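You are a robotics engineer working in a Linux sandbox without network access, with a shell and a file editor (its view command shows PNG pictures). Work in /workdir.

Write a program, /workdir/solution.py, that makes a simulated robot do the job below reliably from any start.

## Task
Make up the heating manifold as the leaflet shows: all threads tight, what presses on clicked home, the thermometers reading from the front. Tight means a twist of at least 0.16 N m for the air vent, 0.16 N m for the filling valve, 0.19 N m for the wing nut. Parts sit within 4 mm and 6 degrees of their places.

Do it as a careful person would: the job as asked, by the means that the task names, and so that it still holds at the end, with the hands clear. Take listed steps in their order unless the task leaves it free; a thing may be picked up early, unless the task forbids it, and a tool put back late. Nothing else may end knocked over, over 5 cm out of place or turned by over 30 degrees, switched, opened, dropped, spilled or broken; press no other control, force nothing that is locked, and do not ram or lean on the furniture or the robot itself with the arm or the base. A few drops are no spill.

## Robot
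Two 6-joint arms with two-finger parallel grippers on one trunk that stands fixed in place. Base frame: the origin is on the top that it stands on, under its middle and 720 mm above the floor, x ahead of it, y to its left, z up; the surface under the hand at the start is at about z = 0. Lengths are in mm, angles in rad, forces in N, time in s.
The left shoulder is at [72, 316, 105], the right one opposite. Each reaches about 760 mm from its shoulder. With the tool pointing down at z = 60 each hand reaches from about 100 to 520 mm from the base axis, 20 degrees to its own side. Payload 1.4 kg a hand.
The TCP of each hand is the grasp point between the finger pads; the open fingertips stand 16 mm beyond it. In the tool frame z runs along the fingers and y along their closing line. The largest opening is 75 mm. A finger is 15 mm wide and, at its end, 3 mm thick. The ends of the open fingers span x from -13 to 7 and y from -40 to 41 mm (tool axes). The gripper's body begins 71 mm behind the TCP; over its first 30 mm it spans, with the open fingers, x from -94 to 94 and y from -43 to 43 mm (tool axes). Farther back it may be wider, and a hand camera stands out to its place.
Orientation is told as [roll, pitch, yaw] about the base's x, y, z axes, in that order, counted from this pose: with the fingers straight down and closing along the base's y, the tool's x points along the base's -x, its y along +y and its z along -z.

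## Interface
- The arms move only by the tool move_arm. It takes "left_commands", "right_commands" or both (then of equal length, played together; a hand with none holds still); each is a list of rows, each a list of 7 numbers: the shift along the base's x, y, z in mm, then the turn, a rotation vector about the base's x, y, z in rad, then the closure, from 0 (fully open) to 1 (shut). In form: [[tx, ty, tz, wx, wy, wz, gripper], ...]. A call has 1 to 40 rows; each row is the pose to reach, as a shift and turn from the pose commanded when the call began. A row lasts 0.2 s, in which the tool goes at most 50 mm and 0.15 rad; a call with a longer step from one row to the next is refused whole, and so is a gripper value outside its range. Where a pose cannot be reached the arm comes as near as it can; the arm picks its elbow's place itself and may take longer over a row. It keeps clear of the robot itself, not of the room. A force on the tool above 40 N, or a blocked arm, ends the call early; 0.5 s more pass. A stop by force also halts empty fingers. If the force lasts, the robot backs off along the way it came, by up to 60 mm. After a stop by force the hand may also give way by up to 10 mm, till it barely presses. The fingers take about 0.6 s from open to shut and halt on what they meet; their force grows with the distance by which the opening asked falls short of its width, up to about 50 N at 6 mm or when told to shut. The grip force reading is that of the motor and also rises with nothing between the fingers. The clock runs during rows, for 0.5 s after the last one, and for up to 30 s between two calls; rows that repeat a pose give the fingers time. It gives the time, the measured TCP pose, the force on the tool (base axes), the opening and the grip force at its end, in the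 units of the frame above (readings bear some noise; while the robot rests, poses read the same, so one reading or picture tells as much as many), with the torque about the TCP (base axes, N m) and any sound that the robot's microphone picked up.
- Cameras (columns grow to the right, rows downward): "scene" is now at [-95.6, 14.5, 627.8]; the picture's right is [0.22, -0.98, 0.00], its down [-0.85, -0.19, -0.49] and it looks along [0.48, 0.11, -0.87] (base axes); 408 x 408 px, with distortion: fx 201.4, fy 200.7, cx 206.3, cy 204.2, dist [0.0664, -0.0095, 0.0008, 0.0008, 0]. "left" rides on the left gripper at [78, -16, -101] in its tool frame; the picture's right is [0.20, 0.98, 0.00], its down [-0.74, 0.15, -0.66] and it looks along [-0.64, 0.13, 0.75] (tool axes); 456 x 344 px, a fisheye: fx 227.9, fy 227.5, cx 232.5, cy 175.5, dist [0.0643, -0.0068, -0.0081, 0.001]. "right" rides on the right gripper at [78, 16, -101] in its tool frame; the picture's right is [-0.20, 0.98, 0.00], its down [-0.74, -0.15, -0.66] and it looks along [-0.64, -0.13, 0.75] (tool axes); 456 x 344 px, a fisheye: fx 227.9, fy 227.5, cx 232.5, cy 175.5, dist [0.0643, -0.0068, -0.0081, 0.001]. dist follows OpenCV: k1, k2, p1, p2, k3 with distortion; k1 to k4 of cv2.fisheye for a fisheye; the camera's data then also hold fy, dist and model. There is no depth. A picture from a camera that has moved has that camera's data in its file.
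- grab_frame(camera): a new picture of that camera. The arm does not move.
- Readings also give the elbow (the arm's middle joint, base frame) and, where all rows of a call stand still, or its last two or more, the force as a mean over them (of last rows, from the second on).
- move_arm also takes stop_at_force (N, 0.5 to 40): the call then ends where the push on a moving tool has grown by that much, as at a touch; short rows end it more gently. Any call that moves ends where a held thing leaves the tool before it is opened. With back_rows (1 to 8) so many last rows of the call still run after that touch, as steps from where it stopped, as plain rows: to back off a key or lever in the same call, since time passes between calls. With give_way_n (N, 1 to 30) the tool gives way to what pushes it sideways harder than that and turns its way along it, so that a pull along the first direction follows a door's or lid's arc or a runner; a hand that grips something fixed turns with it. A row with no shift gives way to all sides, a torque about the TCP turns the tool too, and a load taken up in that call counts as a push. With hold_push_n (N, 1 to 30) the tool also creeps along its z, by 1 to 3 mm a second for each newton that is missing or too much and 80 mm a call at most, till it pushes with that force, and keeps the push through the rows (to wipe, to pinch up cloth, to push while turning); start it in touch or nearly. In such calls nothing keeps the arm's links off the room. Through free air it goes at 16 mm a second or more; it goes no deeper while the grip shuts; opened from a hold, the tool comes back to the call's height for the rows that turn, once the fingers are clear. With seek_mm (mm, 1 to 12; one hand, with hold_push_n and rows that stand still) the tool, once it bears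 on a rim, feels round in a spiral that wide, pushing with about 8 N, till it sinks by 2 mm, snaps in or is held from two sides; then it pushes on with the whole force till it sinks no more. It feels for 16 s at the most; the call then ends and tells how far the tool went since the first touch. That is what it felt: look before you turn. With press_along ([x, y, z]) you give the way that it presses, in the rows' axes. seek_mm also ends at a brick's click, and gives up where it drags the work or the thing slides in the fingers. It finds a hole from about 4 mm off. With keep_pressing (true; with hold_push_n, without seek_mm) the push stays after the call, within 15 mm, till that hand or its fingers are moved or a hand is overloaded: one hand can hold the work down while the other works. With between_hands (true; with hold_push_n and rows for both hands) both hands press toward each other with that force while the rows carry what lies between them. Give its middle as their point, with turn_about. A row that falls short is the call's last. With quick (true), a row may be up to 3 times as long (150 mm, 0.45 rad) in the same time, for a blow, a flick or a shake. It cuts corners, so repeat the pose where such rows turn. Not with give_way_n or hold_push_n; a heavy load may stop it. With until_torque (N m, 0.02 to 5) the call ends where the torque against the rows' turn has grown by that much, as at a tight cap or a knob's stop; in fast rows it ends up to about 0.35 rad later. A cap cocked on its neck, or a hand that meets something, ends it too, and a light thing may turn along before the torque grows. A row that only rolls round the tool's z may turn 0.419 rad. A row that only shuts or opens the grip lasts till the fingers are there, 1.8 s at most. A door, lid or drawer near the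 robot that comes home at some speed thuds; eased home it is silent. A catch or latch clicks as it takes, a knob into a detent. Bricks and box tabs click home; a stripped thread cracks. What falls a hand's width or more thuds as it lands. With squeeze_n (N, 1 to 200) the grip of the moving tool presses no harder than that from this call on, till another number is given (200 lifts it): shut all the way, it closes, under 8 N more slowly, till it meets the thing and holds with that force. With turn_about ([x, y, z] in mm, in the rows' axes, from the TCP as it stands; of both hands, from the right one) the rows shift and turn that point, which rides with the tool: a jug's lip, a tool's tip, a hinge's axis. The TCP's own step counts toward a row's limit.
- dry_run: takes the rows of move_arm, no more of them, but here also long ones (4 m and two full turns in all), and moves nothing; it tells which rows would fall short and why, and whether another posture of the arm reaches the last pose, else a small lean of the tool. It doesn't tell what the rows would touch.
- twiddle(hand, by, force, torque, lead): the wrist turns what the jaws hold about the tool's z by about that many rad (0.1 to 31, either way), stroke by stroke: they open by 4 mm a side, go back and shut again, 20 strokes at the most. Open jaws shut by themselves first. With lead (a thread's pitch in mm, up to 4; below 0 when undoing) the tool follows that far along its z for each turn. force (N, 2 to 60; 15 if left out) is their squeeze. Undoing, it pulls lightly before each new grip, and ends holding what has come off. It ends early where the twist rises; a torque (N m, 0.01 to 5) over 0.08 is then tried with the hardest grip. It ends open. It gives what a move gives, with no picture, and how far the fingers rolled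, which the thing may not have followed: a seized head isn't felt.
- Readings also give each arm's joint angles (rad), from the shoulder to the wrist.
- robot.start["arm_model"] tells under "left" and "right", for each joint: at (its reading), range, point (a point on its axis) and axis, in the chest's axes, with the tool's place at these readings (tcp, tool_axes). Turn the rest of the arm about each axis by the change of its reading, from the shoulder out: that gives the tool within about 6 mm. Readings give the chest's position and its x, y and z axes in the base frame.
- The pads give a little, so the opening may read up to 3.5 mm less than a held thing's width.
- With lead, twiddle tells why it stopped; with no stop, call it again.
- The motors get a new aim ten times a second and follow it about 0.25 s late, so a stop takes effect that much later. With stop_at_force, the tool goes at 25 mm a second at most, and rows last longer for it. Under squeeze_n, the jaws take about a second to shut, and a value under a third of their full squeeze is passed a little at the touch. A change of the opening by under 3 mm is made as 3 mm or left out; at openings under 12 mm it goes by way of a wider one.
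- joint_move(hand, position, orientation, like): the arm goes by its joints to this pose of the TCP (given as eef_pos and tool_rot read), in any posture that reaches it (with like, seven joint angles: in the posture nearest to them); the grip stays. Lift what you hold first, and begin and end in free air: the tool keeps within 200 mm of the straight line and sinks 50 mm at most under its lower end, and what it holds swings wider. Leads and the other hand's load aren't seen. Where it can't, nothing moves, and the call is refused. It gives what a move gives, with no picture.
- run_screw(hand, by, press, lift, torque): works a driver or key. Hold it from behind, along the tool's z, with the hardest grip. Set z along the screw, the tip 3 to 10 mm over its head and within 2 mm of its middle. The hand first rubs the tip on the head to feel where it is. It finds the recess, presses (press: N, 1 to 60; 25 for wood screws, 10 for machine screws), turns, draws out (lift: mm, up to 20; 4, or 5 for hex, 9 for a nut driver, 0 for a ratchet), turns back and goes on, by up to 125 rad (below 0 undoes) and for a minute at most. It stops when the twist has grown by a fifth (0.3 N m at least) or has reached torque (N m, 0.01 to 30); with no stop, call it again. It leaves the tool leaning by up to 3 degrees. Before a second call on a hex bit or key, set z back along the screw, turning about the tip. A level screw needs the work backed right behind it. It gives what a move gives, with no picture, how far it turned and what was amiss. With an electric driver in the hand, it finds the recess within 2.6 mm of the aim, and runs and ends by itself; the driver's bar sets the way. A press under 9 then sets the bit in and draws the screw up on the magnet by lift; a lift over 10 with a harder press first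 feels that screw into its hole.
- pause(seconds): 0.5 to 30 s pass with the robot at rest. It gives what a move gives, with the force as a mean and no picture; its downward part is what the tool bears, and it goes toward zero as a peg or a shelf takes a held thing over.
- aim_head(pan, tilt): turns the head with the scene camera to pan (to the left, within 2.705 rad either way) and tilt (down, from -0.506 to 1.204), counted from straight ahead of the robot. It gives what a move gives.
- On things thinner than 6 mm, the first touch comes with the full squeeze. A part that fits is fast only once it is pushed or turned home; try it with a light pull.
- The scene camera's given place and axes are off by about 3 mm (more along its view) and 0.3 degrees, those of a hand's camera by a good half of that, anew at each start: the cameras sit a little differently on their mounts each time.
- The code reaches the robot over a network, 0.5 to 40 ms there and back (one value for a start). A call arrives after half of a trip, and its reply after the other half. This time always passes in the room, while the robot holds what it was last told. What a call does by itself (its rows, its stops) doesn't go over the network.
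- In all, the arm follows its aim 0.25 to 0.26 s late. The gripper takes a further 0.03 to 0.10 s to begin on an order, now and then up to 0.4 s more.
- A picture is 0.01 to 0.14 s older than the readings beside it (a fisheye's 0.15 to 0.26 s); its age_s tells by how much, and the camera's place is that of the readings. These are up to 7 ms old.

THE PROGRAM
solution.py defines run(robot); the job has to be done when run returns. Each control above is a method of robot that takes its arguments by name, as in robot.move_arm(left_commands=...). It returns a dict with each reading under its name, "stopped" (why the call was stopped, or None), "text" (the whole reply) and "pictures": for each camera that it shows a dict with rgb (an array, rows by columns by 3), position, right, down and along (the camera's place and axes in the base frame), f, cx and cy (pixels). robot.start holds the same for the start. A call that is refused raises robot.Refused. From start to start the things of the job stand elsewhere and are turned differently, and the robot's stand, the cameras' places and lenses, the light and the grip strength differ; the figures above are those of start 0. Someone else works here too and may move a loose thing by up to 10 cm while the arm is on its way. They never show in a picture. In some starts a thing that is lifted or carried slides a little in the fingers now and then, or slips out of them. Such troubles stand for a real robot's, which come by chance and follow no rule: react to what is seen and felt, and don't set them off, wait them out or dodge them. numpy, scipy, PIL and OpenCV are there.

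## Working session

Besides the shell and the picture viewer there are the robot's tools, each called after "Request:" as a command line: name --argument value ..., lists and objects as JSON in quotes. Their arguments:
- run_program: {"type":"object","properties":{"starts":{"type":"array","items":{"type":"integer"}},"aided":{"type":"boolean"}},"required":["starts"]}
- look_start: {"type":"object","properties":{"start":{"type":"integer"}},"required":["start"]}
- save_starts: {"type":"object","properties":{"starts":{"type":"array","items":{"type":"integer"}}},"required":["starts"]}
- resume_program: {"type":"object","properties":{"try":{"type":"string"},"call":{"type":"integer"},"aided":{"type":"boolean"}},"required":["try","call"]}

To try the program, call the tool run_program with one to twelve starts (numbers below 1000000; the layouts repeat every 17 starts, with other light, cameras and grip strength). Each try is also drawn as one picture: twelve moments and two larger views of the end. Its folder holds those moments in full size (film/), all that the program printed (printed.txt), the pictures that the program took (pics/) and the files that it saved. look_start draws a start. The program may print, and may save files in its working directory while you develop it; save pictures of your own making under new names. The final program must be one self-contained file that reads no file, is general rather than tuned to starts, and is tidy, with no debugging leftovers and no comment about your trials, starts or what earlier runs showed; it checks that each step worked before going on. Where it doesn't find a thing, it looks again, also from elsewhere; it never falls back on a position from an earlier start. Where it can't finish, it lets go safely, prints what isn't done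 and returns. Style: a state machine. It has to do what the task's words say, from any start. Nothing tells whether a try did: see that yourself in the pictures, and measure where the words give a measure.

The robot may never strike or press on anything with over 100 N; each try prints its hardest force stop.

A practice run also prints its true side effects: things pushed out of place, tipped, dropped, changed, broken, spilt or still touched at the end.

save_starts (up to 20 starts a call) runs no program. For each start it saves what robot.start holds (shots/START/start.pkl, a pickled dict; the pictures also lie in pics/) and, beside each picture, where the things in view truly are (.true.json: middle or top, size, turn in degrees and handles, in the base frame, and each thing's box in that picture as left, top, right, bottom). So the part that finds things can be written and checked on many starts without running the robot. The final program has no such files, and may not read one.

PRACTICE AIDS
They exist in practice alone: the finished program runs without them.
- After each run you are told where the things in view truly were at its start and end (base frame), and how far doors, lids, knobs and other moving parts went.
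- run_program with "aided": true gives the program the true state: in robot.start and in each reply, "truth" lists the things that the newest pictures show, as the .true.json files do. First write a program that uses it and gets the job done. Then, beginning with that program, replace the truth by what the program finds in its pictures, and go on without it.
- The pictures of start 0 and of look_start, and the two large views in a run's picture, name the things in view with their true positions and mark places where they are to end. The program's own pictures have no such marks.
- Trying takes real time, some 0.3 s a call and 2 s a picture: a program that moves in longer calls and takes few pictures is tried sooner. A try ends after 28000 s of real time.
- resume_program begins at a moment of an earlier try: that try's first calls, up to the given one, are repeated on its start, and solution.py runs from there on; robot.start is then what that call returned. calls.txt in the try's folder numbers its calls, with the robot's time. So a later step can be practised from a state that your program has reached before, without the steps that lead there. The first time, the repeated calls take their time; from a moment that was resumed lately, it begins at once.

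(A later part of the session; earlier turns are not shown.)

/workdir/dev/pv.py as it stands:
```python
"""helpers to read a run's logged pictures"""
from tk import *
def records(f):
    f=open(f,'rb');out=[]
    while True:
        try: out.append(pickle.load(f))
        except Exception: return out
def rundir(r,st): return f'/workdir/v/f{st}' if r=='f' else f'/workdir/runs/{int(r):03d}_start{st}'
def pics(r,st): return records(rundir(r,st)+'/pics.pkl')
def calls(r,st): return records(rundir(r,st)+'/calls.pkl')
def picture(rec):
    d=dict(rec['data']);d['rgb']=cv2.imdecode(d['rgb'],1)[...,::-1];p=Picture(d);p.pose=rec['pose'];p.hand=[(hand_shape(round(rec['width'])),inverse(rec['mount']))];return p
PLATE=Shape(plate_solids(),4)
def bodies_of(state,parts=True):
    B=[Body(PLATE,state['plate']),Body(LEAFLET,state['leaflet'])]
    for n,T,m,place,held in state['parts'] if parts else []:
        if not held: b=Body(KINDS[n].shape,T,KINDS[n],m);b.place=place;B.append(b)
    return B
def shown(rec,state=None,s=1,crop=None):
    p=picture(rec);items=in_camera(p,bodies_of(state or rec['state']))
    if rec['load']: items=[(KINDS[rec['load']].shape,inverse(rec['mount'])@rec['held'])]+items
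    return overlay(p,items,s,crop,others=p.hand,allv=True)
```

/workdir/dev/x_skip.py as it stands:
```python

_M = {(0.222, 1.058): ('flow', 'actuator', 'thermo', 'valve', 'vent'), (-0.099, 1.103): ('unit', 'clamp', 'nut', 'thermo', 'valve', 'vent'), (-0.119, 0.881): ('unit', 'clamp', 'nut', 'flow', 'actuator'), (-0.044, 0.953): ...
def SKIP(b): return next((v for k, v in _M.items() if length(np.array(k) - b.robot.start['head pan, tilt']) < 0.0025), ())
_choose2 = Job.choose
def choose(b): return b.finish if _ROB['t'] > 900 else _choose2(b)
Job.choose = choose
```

```bash
cd /workdir; cat src/c_parts.py; sed -n 1,190p src/g_room.py
```

```text
# ------------------------------------------------------------------------------ the parts and the hand
# A part's frame has its origin in the middle of its underside and z up, as it sits in the finished manifold.
# The manifold's frame lies on the table between the two bars, with x away from the robot.

PLATE_TOP, RAIL_TOP, STUD_TOP = 4.0, 21.0, 81.0
BAR_X, STUD_Y, END_Y, UNIT_X = 55.0, 120.0, 160.0, 114.3
CIRCUITS = (75.0, 25.0, -25.0, -75.0)
BAR_TOP, BLOCK_TOP, DIAL_TOP = 39.0, 42.0, 26.1
CLAMP_UNDER, CLAMP_TOP = 11.0, 17.0
BAR_Z = RAIL_TOP - 2.0
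CLAMP_Z = BAR_Z + BAR_TOP - CLAMP_UNDER


def plate_solids():
    top = PLATE_TOP
    solids = [box(-90, 145, -150, 150, 0, top, GREY), box(30, 80, -100, 100, top, top + 0.1, RED),
              box(-80, -30, -100, 100, top, top + 0.1, BLUE)]
    for y in (-STUD_Y, STUD_Y):
        solids += [box(-84, 84, y - 10, y + 10, top, RAIL_TOP, DARK), barrel(4, RAIL_TOP, STUD_TOP, STEEL, y=y)]
        solids += [box(x - 3.5, x + 3.5, y - 10, y + 10, RAIL_TOP, 37.8, DARK) for x in (-78.4, -31.7, 31.7, 78.4)]
    for s in (-1, 1):
        solids += [box(UNIT_X + 22.8 * s, UNIT_X + 25.5 * s, -58.5, 58.5, top, 10.3, DARK),
                   box(UNIT_X - 22.8, UNIT_X + 22.8, 55.8 * s, 58.5 * s, top, 10.3, DARK)]
    return solids


def bar_solids(colour, spigot):
    solids = [prism(chamfered(18, 18, 5) + (0, 21), 1, -133, 133, STEEL)]
    for s in (-1, 1):
        solids += [prism(chamfered(21, 21, 4.8) + (0, 21), 1, 133 * s, 181.7 * s, colour),
                   barrel(5.1, BLOCK_TOP, 51.7, BRASS, y=END_Y * s)]
    for y in CIRCUITS:
        solids += [barrel(spigot, BAR_TOP, 47.3, BRASS, y=y)]
        solids += moved([barrel(12.3, 18, 26, BRASS, sides=6), barrel(10.2, 26, 37.4, BRASS)],
                        shift(0, y, 21) @ spin(EY, -pi / 2))
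    return solids + moved([barrel(14, 181.7, 200, BRASS, sides=6)], shift(z=21) @ spin(EX, -pi / 2))


def unit_solids():
    wall, top = (np.insert(chamfered(22 - e, 55 - e, 2), 2, z, 1) for e, z in ((0, 31.6), (1.1, 32.7)))
    return [prism(wall[:, :2], 2, 0, 31.6, WHITE), Solid(wall, top, WHITE), box(-8, 8, -40, 40, 32.7, 33, DARK)]


def clamp_solids():
    return [box(-78, 78, -10, 10, CLAMP_TOP - 0.4, CLAMP_TOP, GREY), barrel(5, CLAMP_TOP, CLAMP_TOP + 0.05, HOLE),
            box(-77.9, 77.9, -9.9, 9.9, CLAMP_UNDER, CLAMP_TOP - 0.4, ANY)] + [
            box(x - 1, x + 1, -9.9, 9.9, 0, CLAMP_UNDER, ANY) for x in (-76.9, 76.9)]


def nut_solids():
    wing = np.array([(7, 2.1), (15.9, 5.5), (21.9, 14.8), (21.4, 20.8), (19.5, 22.8), (14.2, 22.4), (7, 11)])
    return [barrel(8.9, 0, 11.4, STEEL)] + [prism(wing * (s, 1), 0, -1.3, 1.3, STEEL) for s in (-1, 1)]


def turned(colour, *profile):
    """A round body whose outline runs through these pairs of radius and height."""
    return [barrel(r0, z0, z1, colour, top=r1) for (r0, z0), (r1, z1) in zip(profile, profile[1:])]


def thermometer_solids(colour):
    return ([barrel(10, 0, 10.8, ANY)] + turned(colour, (20, 10.8), (20, 24.4), (18.5, 25.9))
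            + [barrel(17.3, 25.9, DIAL_TOP, WHITE)])


METER = turned(RED, (13.9, 0), (13.9, 16.4), (12, 18.3)) + [barrel(7.8, 18.3, 54, ANY), barrel(8.4, 54, 56.2, RED)]
ACTUATOR = ([barrel(17.8, 0, 9.7, GREY)] + turned(WHITE, (17.2, 9.7), (20, 12.4), (20, 42.8), (16.7, 46.1))
            + [barrel(10.5, 46.1, 49, BLUE)])
VALVE = [barrel(13.7, 0, 21.4, BRASS, sides=6), barrel(14.9, 23.6, 42.2, BLUE)]
VENT = ([barrel(13, 0, 12.4, BRASS, sides=6)] + turned(BRASS, (13.3, 12.4), (16.5, 15.6), (16.5, 47.1), (14.8, 48.8))
        + [barrel(4.7, 48.8, 57, DARK)])
LEAFLET = Shape(moved([box(0, 303, -211, 211, -3, 0, WHITE)], spin(EY, -pi / 3)), 6)


def grasp(point, azimuth, tilt, depth, roll=0.0):
    """The tool pose that has this point of a part between the pads, depth behind the fingertips."""
    return (shift(*point) @ spin(EZ, azimuth) @ pose(R=TOOL_DOWN) @ spin(EY, tilt) @ spin(EX, roll)
            @ shift(depth / 4 - 2, 0, depth - FINGERTIP))


class Kind:
    """One sort of part: its shape, how it can lie, where it can be held, and how it is joined.

    keys are points with a telling colour, patches its red and blue pieces. holds are (point, azimuth of the closing
    line, width, depth); the azimuth is None where the part is round. turns is the number of ways round that it may sit,
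    entry how deep it goes onto its place. leans are the tilts of its axis in which it can lie, the usual one last, and
    topple is the tilt, in steps of GRASP_STEP, from which it just rights itself when it is stood up.
    """

    def __init__(self, name, count, solids, keys, holds, joint, turns, entry, leans=(), topple=0.0, weight=0.6):
        self.name, self.count, self.keys, self.joint, self.entry = name, count, keys, joint, entry
        self.shape, self.weight = Shape(solids, 1.5 if leans else 2.5), weight
        self.size = self.shape.high - self.shape.low
        self.middle = np.array([0, 0, self.size[2] / 2])
        self.skin = self.shape.skin(260)
        self.patches = [self.shape.skin(80, list(run)) for colour, run in
                        itertools.groupby(range(len(solids)), lambda k: solids[k].colour) if colour in (RED, BLUE)]
        self.round = holds[0][1] is None
        self.turns = np.array([spin(EZ, 2 * pi * k / turns) for k in range(turns)])
        self.alike, self.dial = self.round and turns > 1, self.round and turns == 1
        self.rests = [np.eye(4)]
        for lean in leans:
            lying = spin(EY, lean) @ shift(z=-self.middle[2])
            self.rests.append(shift(z=-apply(lying, self.shape.corners)[:, 2].min()) @ lying)
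        self.leaning_costs = 4 * (np.arange(math.ceil(topple) + 1) / max(topple, 1)) ** 1.5
        self.hull = spread_out(np.vstack([self.shape.corners[::3], self.skin[0]]), 150, 7)
        self._list_grasps(holds)

    def _list_grasps(self, holds):
        """Tool poses in the part's frame. Those that differ only by a turn of a round part share a family.

        A loose grasp takes a lying part from any side, or a long one askew; it is only good for fetching a far part.
        first is the first grasp of each family, steeper the family that is one step nearer to the part's axis.
        """
        rows, steps, around = [], 18 if len(self.rests) > 1 else 8, np.arange(24) * pi / 12
        for (point, azimuth, width, depth), k in itertools.product(holds, range(-steps, steps + 1)):
            family = len(rows)
            for a in around if azimuth is None else (azimuth, azimuth + pi):
                G = grasp(point, a, k * GRASP_STEP, depth)
                if self.round or self.shape.distance(apply(G, hand_balls('right', width + 5)[:, :3])).min() > 0:
                    rows.append((G, width, family if self.alike else len(rows), False))
        point, azimuth, _, depth = holds[0]
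        if len(self.rests) > 1:
            point, depth, azimuths, rolls = apply(self.rests[-1], self.middle), 6, around, (0, -0.15, 0.15)
        else:
            azimuths, rolls = () if self.round else (azimuth, azimuth + pi), (-0.45, -0.3, -0.15, 0.15, 0.3, 0.45)
        for a, tilt, roll in itertools.product(azimuths, 0.855 * np.sin(np.linspace(-1.4, 1.4, 15)), rolls):
            G = inverse(self.rests[-1]) @ grasp(point, a, tilt, depth, roll)
            p = apply(inverse(G), self.skin[0])
            width = 2 * math.ceil(np.abs(p[(np.abs(p[:, 0]) < 30) & (p[:, 2] < FINGERTIP + 2), 1]).max())
            lift = max(0.0, 1 - apply(self.rests[-1] @ G, hand_balls('right', width + 16)[:8, :3])[:, 2].min())
            if width < OPEN - 14 and lift < 4:
                rows.append((inverse(self.rests[-1]) @ shift(z=lift) @ self.rests[-1] @ G, width, len(rows), True))
        self.grasps, self.widths, family, self.loose = (np.array(column) for column in zip(*rows))
        _, self.first, self.family = np.unique(family, return_index=True, return_inverse=True)
        self.steeper = np.arange(len(self.first))
        if len(self.rests) > 1:
            firm = np.nonzero(~self.loose[self.first])[0]
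            axes = self.grasps[self.first[firm], :3, :3]
            tilted = axes @ np.array([rotation(EY * -np.sign(round(R[2, 0], 6)) * GRASP_STEP) for R in axes])
            self.steeper[firm] = firm[np.linalg.norm(tilted[:, None] - axes, axis=(2, 3)).argmin(1)]

    def levelled(self, T):
        """The same pose, but for a turn about the part's own axis that can't be seen."""
        if abs(T[2, 2]) > 0.7 or not (self.round or T[2, 0] > 0):
            return T
        return T @ spin(EZ, math.atan2(-T[2, 1], -T[2, 0]) if self.round else pi)


SIDE = {'right': 1, 'left': -1}
OPEN = 75.0
FINGERTIP, GRASP_STEP = 15.0, pi / 24
FINGER = ((14.2, -3.2, 7.1, -0.3, 2.7), (7.5, -11.8, 6.7, 0.0, 4.0), (-11.1, -28.6, 6.7, 0.9, 6.3),
          (-44.2, -56.1, 7.2, 2.4, 17.8), (-68.0, -85.0, 10.0, 3.0, 23.0))
TOOL_DOWN = np.diag([-1.0, 1.0, -1.0])
CAMERA = np.array([86.0, 17.0, -110.0])


def finger_rings(opening, s):
    """Cross-sections of a finger; FINGER lists height, back, front, inner face and thickness of each."""
    return np.array([[(back, s * (opening / 2 + inner + t * thick), z), (front, s * (opening / 2 + inner + u * thick), z)][k]
                     for z, back, front, inner, thick in FINGER
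                     for k, t, u in ((0, 0, 0), (1, 0, 0), (1, 0, 1), (0, 0.8, 0))]).reshape(-1, 4, 3)


@functools.lru_cache(None)
def hand_shape(opening):
    solids = [box(-94, 16, -46, 46, -95, -68, HAND, edges=False), barrel(30, -170, -95, HAND, x=-44, edges=False)]
    for s in (-1, 1):
        rings = finger_rings(opening, s)
        solids += [Solid(rings[k], rings[k + 1], HAND, edges=k < 3) for k in range(len(rings) - 1)]
    return Shape(solids)


@functools.lru_cache(None)
def hand_balls(hand, opening):
    """Balls (x, y, z, radius in the tool's frame) that stand for the hand in tests of clearance."""
    balls = []
    for s in (-1, 1):
        rings = finger_rings(opening, s)
        for level in (0, 1, 1.4, 1.8, 2.2, 2.6, 3, 3.5, 4):
            k = min(int(level), 3)
            a, b, c, d = rings[k] + (level - k) * (rings[k + 1] - rings[k])
            across = np.linspace(0, 1, 2 if level < 1 else 3 if level < 2 else 4)[:, None]
            balls += [(*p, 0) for p in np.vstack([a + across * (b - a), d + across * (c - d)])]
    balls += [(x, y, -81, r) for x, r in ((-91, 18), (-42, 12), (-2, 12)) for y in (r - 44, 0, 44 - r)]
    balls += [(-44, 0, z, 32) for z in (-115, -150)]
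    lens = CAMERA * (1, SIDE[hand], 1)
    balls += [(*lens, 19)] + [(*(lens + t * ((-14, 0, -125) - lens)), 9) for t in (0.35, 0.65)]
    return np.array(balls)


def bar_kind(name, colour, spigot):
    return Kind(name, 1, bar_solids(colour, spigot), [((0, y, 21), colour) for y in (-157, 157)],
                [((0, 0, 21), pi / 2, 36, 8)], 'lay', 1, 18, weight=6.8)


def thermometer_kind(name, colour):
    return Kind(name, 1, thermometer_solids(colour), [((0, 0, 26), WHITE)], [((0, 0, 19), None, 40, 8)], 'press', 1, 9.7)


KINDS = {kind.name: kind for kind in (
    bar_kind('red bar', RED, 7.5), bar_kind('blue bar', BLUE, 11.7),
    Kind('control unit', 1, unit_solids(), [((0, 0, 33), DARK)], [((0, 0, 22), pi / 2, 44, 10)], 'press', 2, 6.3,
         weight=2.2),
    Kind('clamp', 2, clamp_solids(), [((0, 0, 17), GREY)], [((0, 0, 15), 0, 20, 8)], 'lay', 2, 23.5),
    Kind('actuator', 4, ACTUATOR, [((0, 0, 27), WHITE)], [((0, 0, 28), None, 40, 9)], 'press', 24, 8.3, [1.58], 3),
    thermometer_kind('red thermometer', RED), thermometer_kind('blue thermometer', BLUE),
    Kind('air vent', 1, VENT, [((0, 0, 30), BRASS)], [((0, 0, 31), None, 33, 9)], 'screw', 24, 9.7, [1.58], 1.5),
    Kind('filling valve', 1, VALVE, [((0, 0, 33), BLUE)], [((0, 0, 32), None, 30, 8)], 'screw', 24, 9.7, [pi / 2], 2),
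    Kind('flow meter', 4, METER, [((0, 0, 9), RED)], [((0, 0, 12.5), None, 28, 7)], 'press', 24, 8.3, [1.71], 2),
    Kind('wing nut', 2, nut_solids(), [((0, 0, 5), STEEL)], [((0, 0, 16.8), 0, 44, 5), ((0, 0, 7.5), pi / 2, 18, 5)],
         'screw', 24, 17, [2.0, pi / 2], 4))}


# ------------------------------------------------------------------------- what is known of the bench

HEAD_POST = np.array([(0.0, 0.0, 0.0), (-96.0, 14.0, 628.0)])
PARKED = np.array([-1.0, -0.15, 1.25, 1.1, pi / 2, 0.0])


class Body:
    """A thing on the bench. A part has a kind, and a place once it sits on the manifold.

    picture and fit tell how it was first seen, failures lists the hands and tool poses that didn't get hold of it,
    and dial_read says whether a thermometer's heading is known.
    """

    def __init__(self, shape, T, kind=None, merit=0.0):
        self.shape, self.pose, self.kind, self.merit = shape, T, kind, merit
        self.place = self.picture = self.fit = None
        self.views, self.failures, self.dial_read = [], [], False

    @property
    def middle(self):
        return apply(self.pose, self.kind.middle)

    @property
    def rest(self):
        return min(self.kind.rests, key=lambda rest: abs(math.acos(rest[2, 2]) - angle_between(self.pose[:3, 2], EZ)))

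    def overlaps(self, other):
        points = apply(inverse(self.pose) @ other.pose, other.kind.skin[0])
        return (self.shape.distance(points, 5.0) < 3).mean() > 0.22 or length(self.middle - other.middle) < 18

    def settled(self, eye, floor=0.0):
        """Its pose, levelled and slid along the line of sight from eye till it rests at the height floor."""
        axis = 0 if self.rest is self.kind.rests[0] else 2
        rest, ray = shift(z=floor) @ self.rest, self.middle - eye
        middle = apply(rest, self.kind.middle)
        yaw = heading(self.pose[:3, axis]) - heading(rest[:3, axis])
        return shift(*(eye + ray * (middle[2] - eye[2]) / ray[2])) @ spin(EZ, yaw) @ shift(*-middle) @ rest


class Place:
    """Where a part of this kind goes: on the plate, or on the bar that has the place base.

    turn is the way round that the part is put, seen its seat as last seen, in the frame of an arm's readings.
    """

    def __init__(self, name, label, base, x, y, z):
        self.kind, self.label, self.base, self.local = KINDS[name], label, base, shift(x, y, z)
        self.part, self.turn, self.seen = None, np.eye(4), None
        self.fast, self.done, self.tries = False, False, 0

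    def pose(self, plate):
        if self.base is None:
            return plate.pose @ self.local
        return (self.base.part.pose if self.base.done else self.base.pose(plate)) @ self.local


def leaflet_places():
    """The places of all parts, in the leaflet's order."""
    red, blue = Place('red bar', 'red bar', None, BAR_X, 0, BAR_Z), Place('blue bar', 'blue bar', None, -BAR_X, 0, BAR_Z)
    places = [Place('control unit', 'control unit', None, UNIT_X, 0, PLATE_TOP), red, blue]
    for name, z in (('clamp', CLAMP_Z), ('wing nut', CLAMP_Z + CLAMP_TOP)):
        places += [Place(name, f'{hand} {name}', None, 0, -side * STUD_Y, z) for hand, side in SIDE.items()]
    for name, bar in (('flow meter', red), ('actuator', blue)):
        places += [Place(name, f'{name} {k + 1}', bar, 0, y, BAR_TOP) for k, y in enumerate(CIRCUITS)]
    ends = (('red thermometer', red, 1), ('blue thermometer', blue, 1), ('filling valve', blue, -1), ('air vent', red, -1))
    return places + [Place(name, name, bar, 0, side * END_Y, BLOCK_TOP) for name, bar, side in ends]


def in_camera(picture, bodies):
    return [(body.shape, inverse(picture.pose) @ body.pose) for body in bodies]


def segment_distance(p, a, b):
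    t = np.clip(((p - a) * (b - a)).sum(-1) / ((b - a) ** 2).sum(-1), 0, 1)
    return np.linalg.norm(p - a - t[..., None] * (b - a), axis=-1)


class Sweep:
    """A picture made ready for searching: a grid of rays, and which of them none of the bodies accounts for.

    Without bodies it only serves to measure.
    """

    def __init__(self, picture, bodies):
        self.picture, self.pitch = picture, 3 if picture.fisheye else 1
        self.uv = np.stack(np.meshgrid(*[np.arange(0, n, self.pitch) for n in picture.size]), -1)
        self.open = picture.inside(self.uv)
        if bodies is not None:
            self.rays = picture.rays(self.uv.reshape(-1, 2))
            self.hide(picture.hand + in_camera(picture, bodies))

    def hide(self, bodies):
        index = np.nonzero(self.open.ravel())[0]
        self.open.ravel()[index[first_hit(bodies, self.rays[index])[1] >= 0]] = False

    def shows(self, uv):
        x, y = (np.clip(np.rint(uv[..., k] / self.pitch).astype(int), 0, self.open.shape[1 - k] - 1) for k in (0, 1))
        return self.open[y, x]

    def spots(self, colour, height, wanted, pitch):
        """Places on the bench where a point at this height would show in this colour."""
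        picture = self.picture
        rays = self.rays[(self.open & (picture.suit(self.uv, colour) > 0.45)).ravel()] @ picture.pose[:3, :3].T
        rays = rays[rays[:, 2] < -0.35]
        p = picture.pose[:3, 3] + rays * (height - picture.pose[2, 3]) / rays[:, 2:]
        return np.unique(np.rint(p[wanted(p)] * (1, 1, 0) / pitch), axis=0) * pitch

    def scores(self, skin, T, spots):
        """For a shape at T above each spot: the area that shows in the right colours, and its share of all."""
        picture, (point, normal, colour, area) = self.picture, skin
        point, normal, camera = apply(T, point), normal @ T[:3, :3].T, inverse(picture.pose)
        facing = unit(picture.pose[:3, 3] - spots) @ normal.T
        centre = apply(camera, spots).astype(np.float32)[:, None]
        uv, rim = (picture.pixels(centre + (p @ camera[:3, :3].T).astype(np.float32)) for p in (point, point + 5 * normal))
        front = np.maximum(facing, 0) * (colour != ANY)
        right = (front * self.shows(uv) * (2 * picture.suit(uv, colour) - 1)).sum(1)
        spill = ((np.abs(facing) < 0.3) * self.shows(rim) * picture.suit(rim, colour)).sum(1)
        return (right - 0.5 * spill) * area, right / (front.sum(1) + 1e-6)

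    def guesses(self, skin, rest, key, colour, yaws, wanted, pitch=5.0, count=6, apart=20.0):
        """The likeliest poses of a shape that rests in this way, by colour alone; two headings for each place."""
        key = apply(rest, key)
        spots = self.spots(colour, key[2], wanted, pitch)
        if not len(spots):
            return []
        turns = [spin(EZ, yaw) @ shift(-key[0], -key[1]) @ rest for yaw in yaws]
        if len(spots) > 60 and len(turns) > 1:
            rough = [column[::4] for column in skin[:3]] + [skin[3]]
            best = np.max([self.scores(rough, T, spots)[0] for T in turns], 0)
            spots = spots[np.argsort(-best)[:max(60, 25 * count)]]
        score, share = np.array([self.scores(skin, T, spots) for T in turns]).transpose(1, 0, 2)
        found = []
        for _ in range(count):
            turn, spot = np.unravel_index(np.argmax(score), score.shape)
            if score[turn, spot] <= 0:
                break
            near = np.linalg.norm(spots - spots[spot], axis=1) < apart
            other = np.where(np.outer(np.abs(wrap(yaws - yaws[turn])) > 1, near), score, -np.inf)
            pairs = [(turn, spot), np.unravel_index(np.argmax(other), score.shape)]
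            pairs = pairs[:1 + (other.max() > 0.5 * score[turn, spot])]
            found += [shift(*spots[s]) @ turns[t] for t, s in pairs if share[t, s] > 0.12]
            score[:, near] = -np.inf
        return found

    def parts(self, kind, wanted, bodies, count=6, floor=0.0, pitch=5.0):
        """Parts of this kind that the picture may show, the most convincing first."""
        picture, found = self.picture, []
        others = picture.hand + in_camera(picture, bodies)
        for rest, (key, colour) in itertools.product(kind.rests, kind.keys):
            span = pi if len(kind.turns) == 2 else 2 * pi
            yaws = np.arange(0, span, min(pi / 12, 12 / kind.size.max()))
            yaws = yaws[:1] if kind.round and rest is kind.rests[0] else yaws
            for T in self.guesses(kind.skin, shift(z=floor) @ rest, key, colour, yaws, wanted, pitch, count):
                part = self.measure(kind, T, others, spans=(7, 4, 2.5, 2) if picture.fisheye else (3, 2, 1.5))
                if part.merit > 0.12:
                    found.append(part)
        return sorted(found, key=lambda part: -part.merit)

    def measure(self, kind, T, others, spans):
        """The part fitted to the picture from the resting pose T on, with a merit from 0 to 1."""
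        picture = self.picture
        roll = 0.2 if abs(T[2, 2]) < 0.5 else 0.01
        along = unit(np.cross(np.cross(EZ, T[:3, 2]), EZ)) if roll > 0.1 else EX
        axes = picture.pose[:3, :3].T @ np.array([along, np.cross(EZ, along), EZ]).T
        T = inverse(picture.pose) @ T
        prior = information([12, 12, 2.0, roll, 0.06 if len(kind.rests) > 2 else 0.015, 0.3], axes, T[:3, :3] @ kind.middle)
        fit = fit_edges(picture, kind.shape, T, prior, others, spans=spans)
        T = kind.levelled(picture.pose @ fit.pose)
        spot = T[None, :3, 3] * (1, 1, 0)
        share = self.scores(kind.skin, shift(*-spot[0]) @ T, spot)[1][0]
        for patch in kind.patches:
            share *= 0.15 + 0.85 * ramp(self.scores(patch, shift(*-spot[0]) @ T, spot)[1][0], -0.7, -0.1)
        part = Body(kind.shape, T, kind, fit.support ** 2 * math.sqrt(max(share, 0)) * min(1.0, fit.count / 18))
        part.picture, part.fit = picture, fit
        return part


def colour_share(picture, kind, T, others):
    """How well what shows of a part at T (camera axes) suits its colours, and how much of it shows."""
    point, normal, colour, _ = kind.skin
    p = apply(T, point)
    front, uv = np.maximum(-(unit(p) * (normal @ T[:3, :3].T)).sum(1), 0) * (colour != ANY), picture.pixels(p)
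    shown = front * picture.inside(uv) * (first_hit([(kind.shape, T)] + others, unit(p))[0] > np.linalg.norm(p, axis=1) - 1.5)
    return shown @ picture.suit(uv, colour) / (shown.sum() + 1e-6), shown.sum() / front.sum()


def dial_heading(picture, T):
    """The pose of a thermometer, turned so that its x axis points to the top of the dial, and how clear that is."""
```

```bash
cd /workdir; sed -n 208,309p src/g_room.py; sed -n 96,243p src/i_bench.py
```

```text
    """The plate, the leaflet, the parts and the two arms, and how much room they leave.

    phantoms are parts that were thought to be seen but were not there on a closer look.
    """

    def __init__(self, arms):
        self.arms, self.parts, self.phantoms = arms, [], []
        self.plate = self.leaflet = None

    def bodies(self, without=None):
        carried = [arm.load for arm in self.arms]
        return [body for body in [self.plate, self.leaflet] + self.parts
                if body is not None and body is not without and body not in carried]

    def gap(self, points, without=None, reach=45.0, bench=True):
        """Distance of points from the bench and what stands on it."""
        gap = np.minimum(points[:, 2], reach) if bench else np.full(len(points), reach)
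        for body in self.bodies(without):
            radius = length(body.shape.high - body.shape.low) / 2 + reach
            centre = apply(body.pose, (body.shape.high + body.shape.low) / 2)
            near = np.nonzero(((points - centre) ** 2).sum(1) < radius ** 2)[0]
            if len(near):
                gap[near] = np.minimum(gap[near], body.shape.distance(apply(inverse(body.pose), points[near]), reach))
        return gap

    def robot_gap(self, arm, points, centres):
        """Distance of points (n, m, 3) from the head's post, the arm's own base and upper arm, and the other arm."""
        shoulder, elbow = centres[:, None, 0], centres[:, None, 1]
        limbs = [(*HEAD_POST, 48), (shoulder, elbow, 32), (shoulder, shoulder + EZ, 36)]
        for other in self.arms:
            limbs.append((arm_base(other.hand) * (1, 1, 0), arm_base(other.hand) * (1, 1, 0.75), 60 if other is arm else 50))
            if other is not arm:
                T, chain = other.tool(PARKED, links=True)
                chain = [*chain, T[:3, 3]]
                limbs += [(a, b, r) for a, b, r in zip(chain, chain[1:], (70, 55, 45, 125))]
        return np.min([segment_distance(points, a, b) - r for a, b, r in limbs], 0)

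    def clearance(self, arm, q, opening, without=None, load=None, tips=0.0):
        """For each posture in q, the least gap between the arm, with its load (points, tool axes), and all else.

        tips is allowed in addition between the fingers and the bench top.
        """
        if not len(q):
            return np.zeros(0)
        T, centres = arm.tool(q, links=True)
        balls = hand_balls(arm.hand, round(opening))
        if load is not None:
            balls = np.vstack([balls, np.c_[load, np.zeros(len(load))]])
        points, radius = apply(T, balls[:, :3]), balls[:, 3]
        own = (self.robot_gap(arm, points, centres) - radius).min(1)
        t = np.array([0.3, 0.6, 1.0])[:, None]
        links = np.concatenate([centres[:, 1:2] + t * (centres[:, 2:3] - centres[:, 1:2]), centres[:, 3:]], 1)
        own = np.minimum(own, (segment_distance(links, *HEAD_POST) - 85).min(1))
        points, radius = np.concatenate([points, links], 1), np.r_[radius, np.full(4, 36.0)]
        gap = self.gap(points.reshape(-1, 3), without, 55.0).reshape(len(q), -1)
        gap = np.where((gap == points[..., 2]) & (radius == 0), gap + tips, gap)
        return np.minimum(own, (gap - radius).min(1))

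    def on_bench(self, p):
        """Which points lie where a loose part could be, within the arms' reach and before the leaflet."""
        flat = p[:, :2]
        reach = np.min([np.linalg.norm(flat - arm_base(hand)[:2], axis=1) for hand in SIDE], 0)
        ok = (reach < 730) & (reach > 60) & (flat[:, 0] > 40) & (np.abs(flat[:, 1]) < 720)
        if self.leaflet is not None:
            local = apply(inverse(self.leaflet.pose), p)
            ok &= (local[:, 0] < 0) | (np.abs(local[:, 1]) > 211)
        return ok & (np.linalg.norm(flat, axis=1) > 60)

    def from_bars(self, p):
        """How far points lie outside the patch of bench that the two bars cover in the end."""
        local = apply(inverse(self.plate.pose), p)[..., :2] - (0, 9)
        return np.linalg.norm(np.maximum(np.abs(local) - (76, 191), 0), axis=-1)

    def floor(self, p):
        return PLATE_TOP * (self.plate.shape.distance(apply(inverse(self.plate.pose), p * (1, 1, 0))[None])[0] < 0.5)

    def loose(self, kind=None):
        return [part for part in self.parts if part.place is None and kind in (None, part.kind)]

    def mounted(self):
        return [part for part in self.bodies() if part.place is not None]

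    def doubted(self, part):
        return any(other.kind is part.kind and length(other.middle - part.middle) < 30 for other in self.phantoms)

    def add(self, found):
        """Takes in newly seen parts; of two that claim the same room, the more convincing one stays."""
        for part in found:
            part.merit *= 0.4 if self.doubted(part) else 1
            rivals = [other for other in self.parts if other.overlaps(part) or part.overlaps(other)]
            twin = next((other for other in rivals if other.kind is part.kind and other.rest is part.rest), part)
            part.views = twin.views
            if part.merit > 0.6 and part.kind.size.max() < 120 and all(view is not part.picture for view, _ in part.views):
                part.views.append((part.picture, apply(part.fit.pose, part.kind.middle)))
            if all(other.place is None and other.merit < part.merit for other in rivals):
                self.parts = [other for other in self.parts if other not in rivals] + [part]

    def keep_best(self):
        """Forgets unconvincing parts of each kind of which too many were seen."""
        ranked = sorted(self.parts, key=lambda part: (part.place is None, -part.merit))
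        self.parts = [part for kind in KINDS.values() for rank, part in enumerate(p for p in ranked if p.kind is kind)
                      if rank < kind.count or part.merit > 0.4]
                    return
        if not (room.plate and room.leaflet):
            raise Trouble('the plate or the leaflet is not to be seen')

    def missing(self, names=KINDS, merit=0.35):
        return [KINDS[name] for name in names
                if sum(part.kind.name == name and part.merit > merit for part in self.room.parts) < KINDS[name].count]

    def tour(self, arm, postures):
        """Pictures from these postures, taken in a short round; those that can't be reached are left out."""
        postures = list(postures)
        while postures:
            k = int(np.argmin([(np.abs(q - arm.q) * (2.5, 2, 2, 1, 1, 1)).max() for q in postures]))
            try:
                self.travel(arm, postures.pop(k), OPEN)
            except Trouble:
                continue
            yield arm.look()

    def free_views(self, arm, postures):
        return self.room.clearance(arm, postures, OPEN) > 18

    def calibrate(self, arm):
        """Looks at the plate from several sides and fits the error of the arm's readings to what is seen."""
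        room, pictures, found = self.room, [], 0
        self.sample[arm] = arm.look()
        points = apply(room.plate.pose, [(x, y, PLATE_TOP) for x in (-70, 0, 70) for y in (-110, 0, 110)])
        postures, sight = self.planner.viewpoints(arm, self.sample[arm], points)
        postures = postures[np.argsort(-sight.sum(1))[:160]]
        weights = np.array([2, 2, 2, 1, 1, 0.7])
        for picture in self.tour(arm, spread_out(postures[self.free_views(arm, postures)] * weights, 7) / weights):
            pictures.append(picture)
            found += self.sight_plate(picture, wide=found < 3)
        if found < 3:
            raise Trouble(f'the {arm.hand} camera does not make out the plate')
        arm.find_mount(pictures)
        self.recalibrate()
        return pictures

    def sight_plate(self, picture, wide):
        """Adds a sighting of the plate to the calibration; wide allows for a camera pose that is still rough."""
        room = self.room
        picture.update()
        T = inverse(picture.pose) @ room.plate.pose
        starts = [spin(axis, 0.06) @ T for axis in (EX, -EX, EY, -EY)] * wide + [T]
        others = picture.hand + in_camera(picture, room.bodies(room.plate)) * (not wide)
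        fits = [fit_edges(picture, self.plate, S, information([20] * 3 + [0.1] * 3), others, anchor=T,
                          spans=(20, 14, 10, 6, 4, 2.5, 2)) for S in starts]
        fit = max(fits, key=lambda fit: fit.count)
        if fit.support < 0.7 or fit.count < 120:
            return False
        self.calibration.sightings.append((picture, fit))
        self.recalibrate()
        return True

    def recalibrate(self):
        """Refits the arms' errors to all that they have seen before the work began, and moves the parts to suit."""
        if not self.calibrated:
            self.calibration.landmarks = [(apply(part.rest, part.kind.middle)[2], part.views)
                                          for part in self.room.parts if len(part.views) > 1]
            self.calibration.solve(self.room.plate.pose)
        for part in self.room.parts:
            if part.picture is not None and part.picture.arm is not None:
                part.picture.update()
                part.pose = part.picture.pose @ part.fit.pose
                part.pose = part.settled(part.picture.pose[:3, 3], self.room.floor(part.middle))

    def cells(self, on_plate=False):
        """A grid of points over the part of the bench on which loose parts may lie, or over the plate."""
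        p = np.array([(x, y, 15.0) for x in range(90, 760, 40) for y in range(-700, 701, 40)])
        near = self.room.plate.shape.distance(apply(inverse(self.room.plate.pose), p)) < 12
        return p[self.room.on_bench(p) & (near == on_plate)]

    def scan(self, arm, points, most=9):
        """Pictures of those of the points that are on the arm's side, from as few postures as will do."""
        points = points[points[:, 1] * SIDE[arm.hand] < 30]
        if not len(points):
            return
        postures, sight = self.planner.viewpoints(arm, self.sample[arm], points)
        sight *= self.planner.random.uniform(0.8, 1, (len(sight), 1))
        chosen, seen = [], np.zeros(len(points))
        while len(chosen) < most:
            gain = np.maximum(sight - seen, 0).sum(1)
            k = int(np.argmax(gain))
            if gain[k] < max(0.3, 0.012 * len(points)):
                break
            if self.free_views(arm, postures[k:k + 1])[0]:
                chosen.append(postures[k])
                seen = np.maximum(seen, np.minimum(1.4 * sight[k], 1))
            sight[k] = 0
        yield from self.tour(arm, chosen)

    def take_in(self, picture, kinds, on_plate=False):
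        """Adds the parts of these kinds that the picture shows to what is known.

        Once the bench has been surveyed, only what no convincing part accounts for is searched.
        """
        picture.update()
        room, eye = self.room, picture.pose[:3, 3]
        fixed = [body for body in room.bodies() if body.kind not in kinds or body.place is not None
                 or self.calibrated and body.merit > CONVINCING]
        sweep = Sweep(picture, [body for body in fixed if not (on_plate and body is room.plate)])
        for kind in kinds:
            found = sweep.parts(kind, lambda p: room.on_bench(p) & (np.linalg.norm(p - eye, axis=1) < 450), fixed,
                                kind.count + 1 + 4 * self.calibrated, PLATE_TOP * on_plate)
            room.add(found)
            sure = [part for part in found if part.merit > CONVINCING and part in room.parts]
            fixed = fixed + sure
            sweep.hide(in_camera(picture, sure))
        self.recalibrate()

    def take_stock(self):
        """Finds everything on the bench, and looks again for what is missing."""
        kinds, pictures = list(KINDS.values()), []
        self.clear_the_view()
        self.find_fixtures()
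        for arm in self.arms:
            for picture in itertools.chain(self.calibrate(arm), self.scan(arm, self.cells())):
                self.take_in(picture, kinds)
                pictures.append(picture)
        self.calibrated = True
        for picture in pictures:
            self.take_in(picture, self.missing(merit=0.62))
        for arm in 2 * self.arms[::-1]:
            self.room.keep_best()
            log('missing', [kind.name for kind in self.missing()])
            self.seek(arm, self.cells(), self.missing(), lambda: not self.missing())
        self.room.keep_best()

    def seek(self, arm, points, kinds, enough, on_plate=False):
        """Looks over these points for parts of these kinds, till enough are found."""
        for picture in () if enough() else self.scan(arm, points):
            self.take_in(picture, kinds, on_plate)
            if enough():
                return

    def look_for(self, kind, near):
        """Seeks a loose part: first round the point near, then all over the bench, and last on the plate."""
        def found():
            return any(part.merit > 0.33 for part in self.room.loose(kind))

        cells = self.cells()
        arms = sorted(self.arms, key=lambda arm: length(arm_base(arm.hand) - near))
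        for points, on_plate in ((cells[np.linalg.norm(cells - near, axis=1) < 170], False), (cells, False),
                                 (self.cells(True), True)):
            for arm in arms:
                self.seek(arm, points, [kind], found, on_plate)
        self.room.keep_best()
```

```bash
cd /workdir; cat dev/lg.sh dev/mk.sh dev/sk.py dev/sh.py; W=170 dev/lg.sh 16 7 240 330 | head -50
```

```text
#!/bin/bash
# lg.sh RUN ST [from to] : compact log
f=$(printf "/workdir/runs/%03d_start%d/log.txt" $1 $2)
awk -v a=${3:-0} -v b=${4:-99999} '/^ *[0-9]+ +[0-9]+ /{n=$2} n>=a && n<=b' $f | grep -v "^  File\|^    [a-z~^]\|^     *[~^]\|^$\|Traceback" | grep -v "! [a-z_]* stops so far[^/]*$" | sed 's/ sd \[.*\] w/ w/; s/  */ /g; s/0\.\([0-9][0-9][0-9]\)/.\1/g' | cut -c1-${W:-170}
#!/bin/bash
# usage: mk.sh [extra dev files appended]
cd /workdir; cat src/*.py "$@" > solution.py
"""sk.py CAP st:group ... -> writes dev/x_skip.py"""
import sys,pickle
G=dict(A=('flow','actuator','thermo','valve','vent'),B=('unit','clamp','nut','thermo','valve','vent'),C=('unit','clamp','nut','flow','actuator'),D=('nut',),F=())
M={}
for a in sys.argv[2:]:
    st,g=a.split(':');s=pickle.load(open(f'/workdir/shots/{st}/start.pkl','rb'));M[tuple(float(v) for v in s['head pan, tilt'])]=G[g]
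open('/workdir/dev/x_skip.py','w').write(f'''
_M = {M!r}
def SKIP(b): return next((v for k, v in _M.items() if length(np.array(k) - b.robot.start['head pan, tilt']) < 0.0025), ())
_choose2 = Job.choose
def choose(b): return b.finish if _ROB['t'] > {sys.argv[1]} else _choose2(b)
Job.choose = choose
''')
"""python3 dev/sh.py RUN ST n1 n2 ... : logged hand pictures with the model drawn in (suffix r = raw)"""
from pv import *
r,st=sys.argv[1],int(sys.argv[2]);P={p['n']:p for p in pics(r,st)};ims=[];lab=[]
S=float(os.environ.get('S',1))
for a in sys.argv[3:]:
    p=P[int(a.rstrip('r'))]
    im=up(picture(p).rgb.astype(np.uint8),S)[::-1,::-1] if a.endswith('r') else shown(p,s=S)
    ims.append(im);lab.append(a)
sheet(ims,int(os.environ.get('C',3)),labels=lab)
 457 240 scrub 0 at [-2.75 2.13 -7.84] short -.013 drag 1.2 F -3.2
 459 241 scrub 1 at [-2.51 3.76 -9.63] short .112 drag 1.2 F -2.2
 460 242 scrub 2 at [-.329 -3.45 -13.5] short -0.7 drag 1.22 F -2.8
 465 245 lowered [2.0 -1.8 6.5|-.027 -.016 .004] F -2.7
 465 246 hold red bar sup .745 first .745 n 168 moved [-.082 -.061 0.04 .001 0 -0] w 35.6
 465 246 manifold sup 0.92 n 268 off [-2.0 1.2 -3.4|.003 .002 .000]
 465 246 SEEN [0.4 -2.1 5.3|-.025 -.008 .004] view -1.41
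 467 248 hold red bar sup .717 first .717 n 152 moved [-.034 .006 .021 -.001 -.001 .001] w 35.6
 467 248 manifold sup .903 n 206 off [-2.2 0.4 -3.0|-.000 .001 .000]
 467 248 SEEN [2.6 -2.6 25.6|-.045 -.039 .003] view -1.4
 477 254 steered [-0.8 0.7 -0.0|.031 .021 -.001] from [-1.7 1.9 -0.0|.035 .026 -.003]
 484 258 lowered [-0.8 -0.8 3.6|-.016 -.003 -.002] F -5.8
 484 259 hold red bar sup .745 first .745 n 167 moved [.054 .027 -.122 0 -.001 -.001] w 35.6
 484 259 manifold sup .926 n 272 off [-2.8 0.2 -3.2|.002 .005 .001]
 484 259 SEEN [-0.2 0.2 3.6|-.021 -.006 -.000] view -1.42
 484 259 STATE fasten
 487 261 STATE check
 487 262 manifold sup .866 n 494 off [-2.0 -1.7 -0.2|-.001 .000 -.002]
 487 262 seated red bar sup 0.88 n 222 off [-0.5 1.0 0.8|.004 .005 .001]
 487 262 DONE red bar
 487 262 STATE choose
 487 262 checkpoint 262
 487 262 PLAN blue bar [247 -249 25.4] merit .437 right cost 1.42 final True tilt .263
 487 262 STATE pick
 497 267 remeasure blue bar q .468 first .468 hidden False n 214 moved [0.5 -0.2 2.6|-.000 -.001 -.001]
 500 269 remeasure blue bar q .419 first .419 hidden False n 192 moved [0.0 -0.4 -0.5|.001 .007 -.003]
 505 272 grip blue bar above .712 off [-1.1 0.0 1.0|.021 -.018 -.003] width 36 of 36 loose False
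 508 274 hold blue bar sup .585 first .585 n 141 moved [0.7 -0.2 -0.4|.008 .001 -.001] w 36
 508 274 STATE offer
 517 278 hold blue bar sup .576 first .576 n 135 moved [.017 -.186 -.066 .008 .002 -.003] w 36
 517 278 manifold sup .742 n 275 off [-1.4 -2.5 -1.1|-.007 .002 -.004]
 517 278 SEEN [4.6 2.9 49.3|.076 -.097 -.007] view 1.35
 521 280 hold blue bar sup .581 first .581 n 137 moved [.043 -.199 -.033 .006 -0 -.001] w 36
 521 280 manifold sup .778 n 256 off [-0.6 -2.6 -1.0|-.004 -.008 -.004]
 521 280 SEEN [2.0 0.7 28.8|.035 -.048 -.009] view 1.38
 526 282 steered [-0.6 -0.4 0.0|-.019 .023 .001] from [-0.5 0.6 0.0|-.014 .024 .009]
 534 286 lowered [0.5 -1.7 2.0|-.010 .001 .000] F -3.88
 534 287 hold blue bar sup .561 first .561 n 135 moved [-.014 -.071 .027 .003 -.003 -.001] w 36
 534 287 manifold sup .794 n 205 off [-0.2 -2.4 -1.3|-.005 .004 -.005]
 534 287 SEEN [-0.7 -1.5 1.1|-.005 -.013 .003] view 1.41
 534 287 STATE fasten
 540 289 STATE check
 540 290 manifold sup .679 n 461 off [0.8 -1.7 0.6|.003 -.010 -.001]
 540 290 seated blue bar sup .504 n 133 off [-0.0 -0.9 0.6|-.001 -.008 -.004]
 540 290 DONE blue bar
 540 290 STATE choose
 540 290 checkpoint 290
 540 290 PLAN red thermometer [521 201 13.1] merit .951 left cost .234 final True tilt .131
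 540 290 STATE pick
 551 295 remeasure blue thermometer q 0 first 0 hidden True n 21 moved [-0.6 -0.6 0.1|.000 -.001 .026]
```

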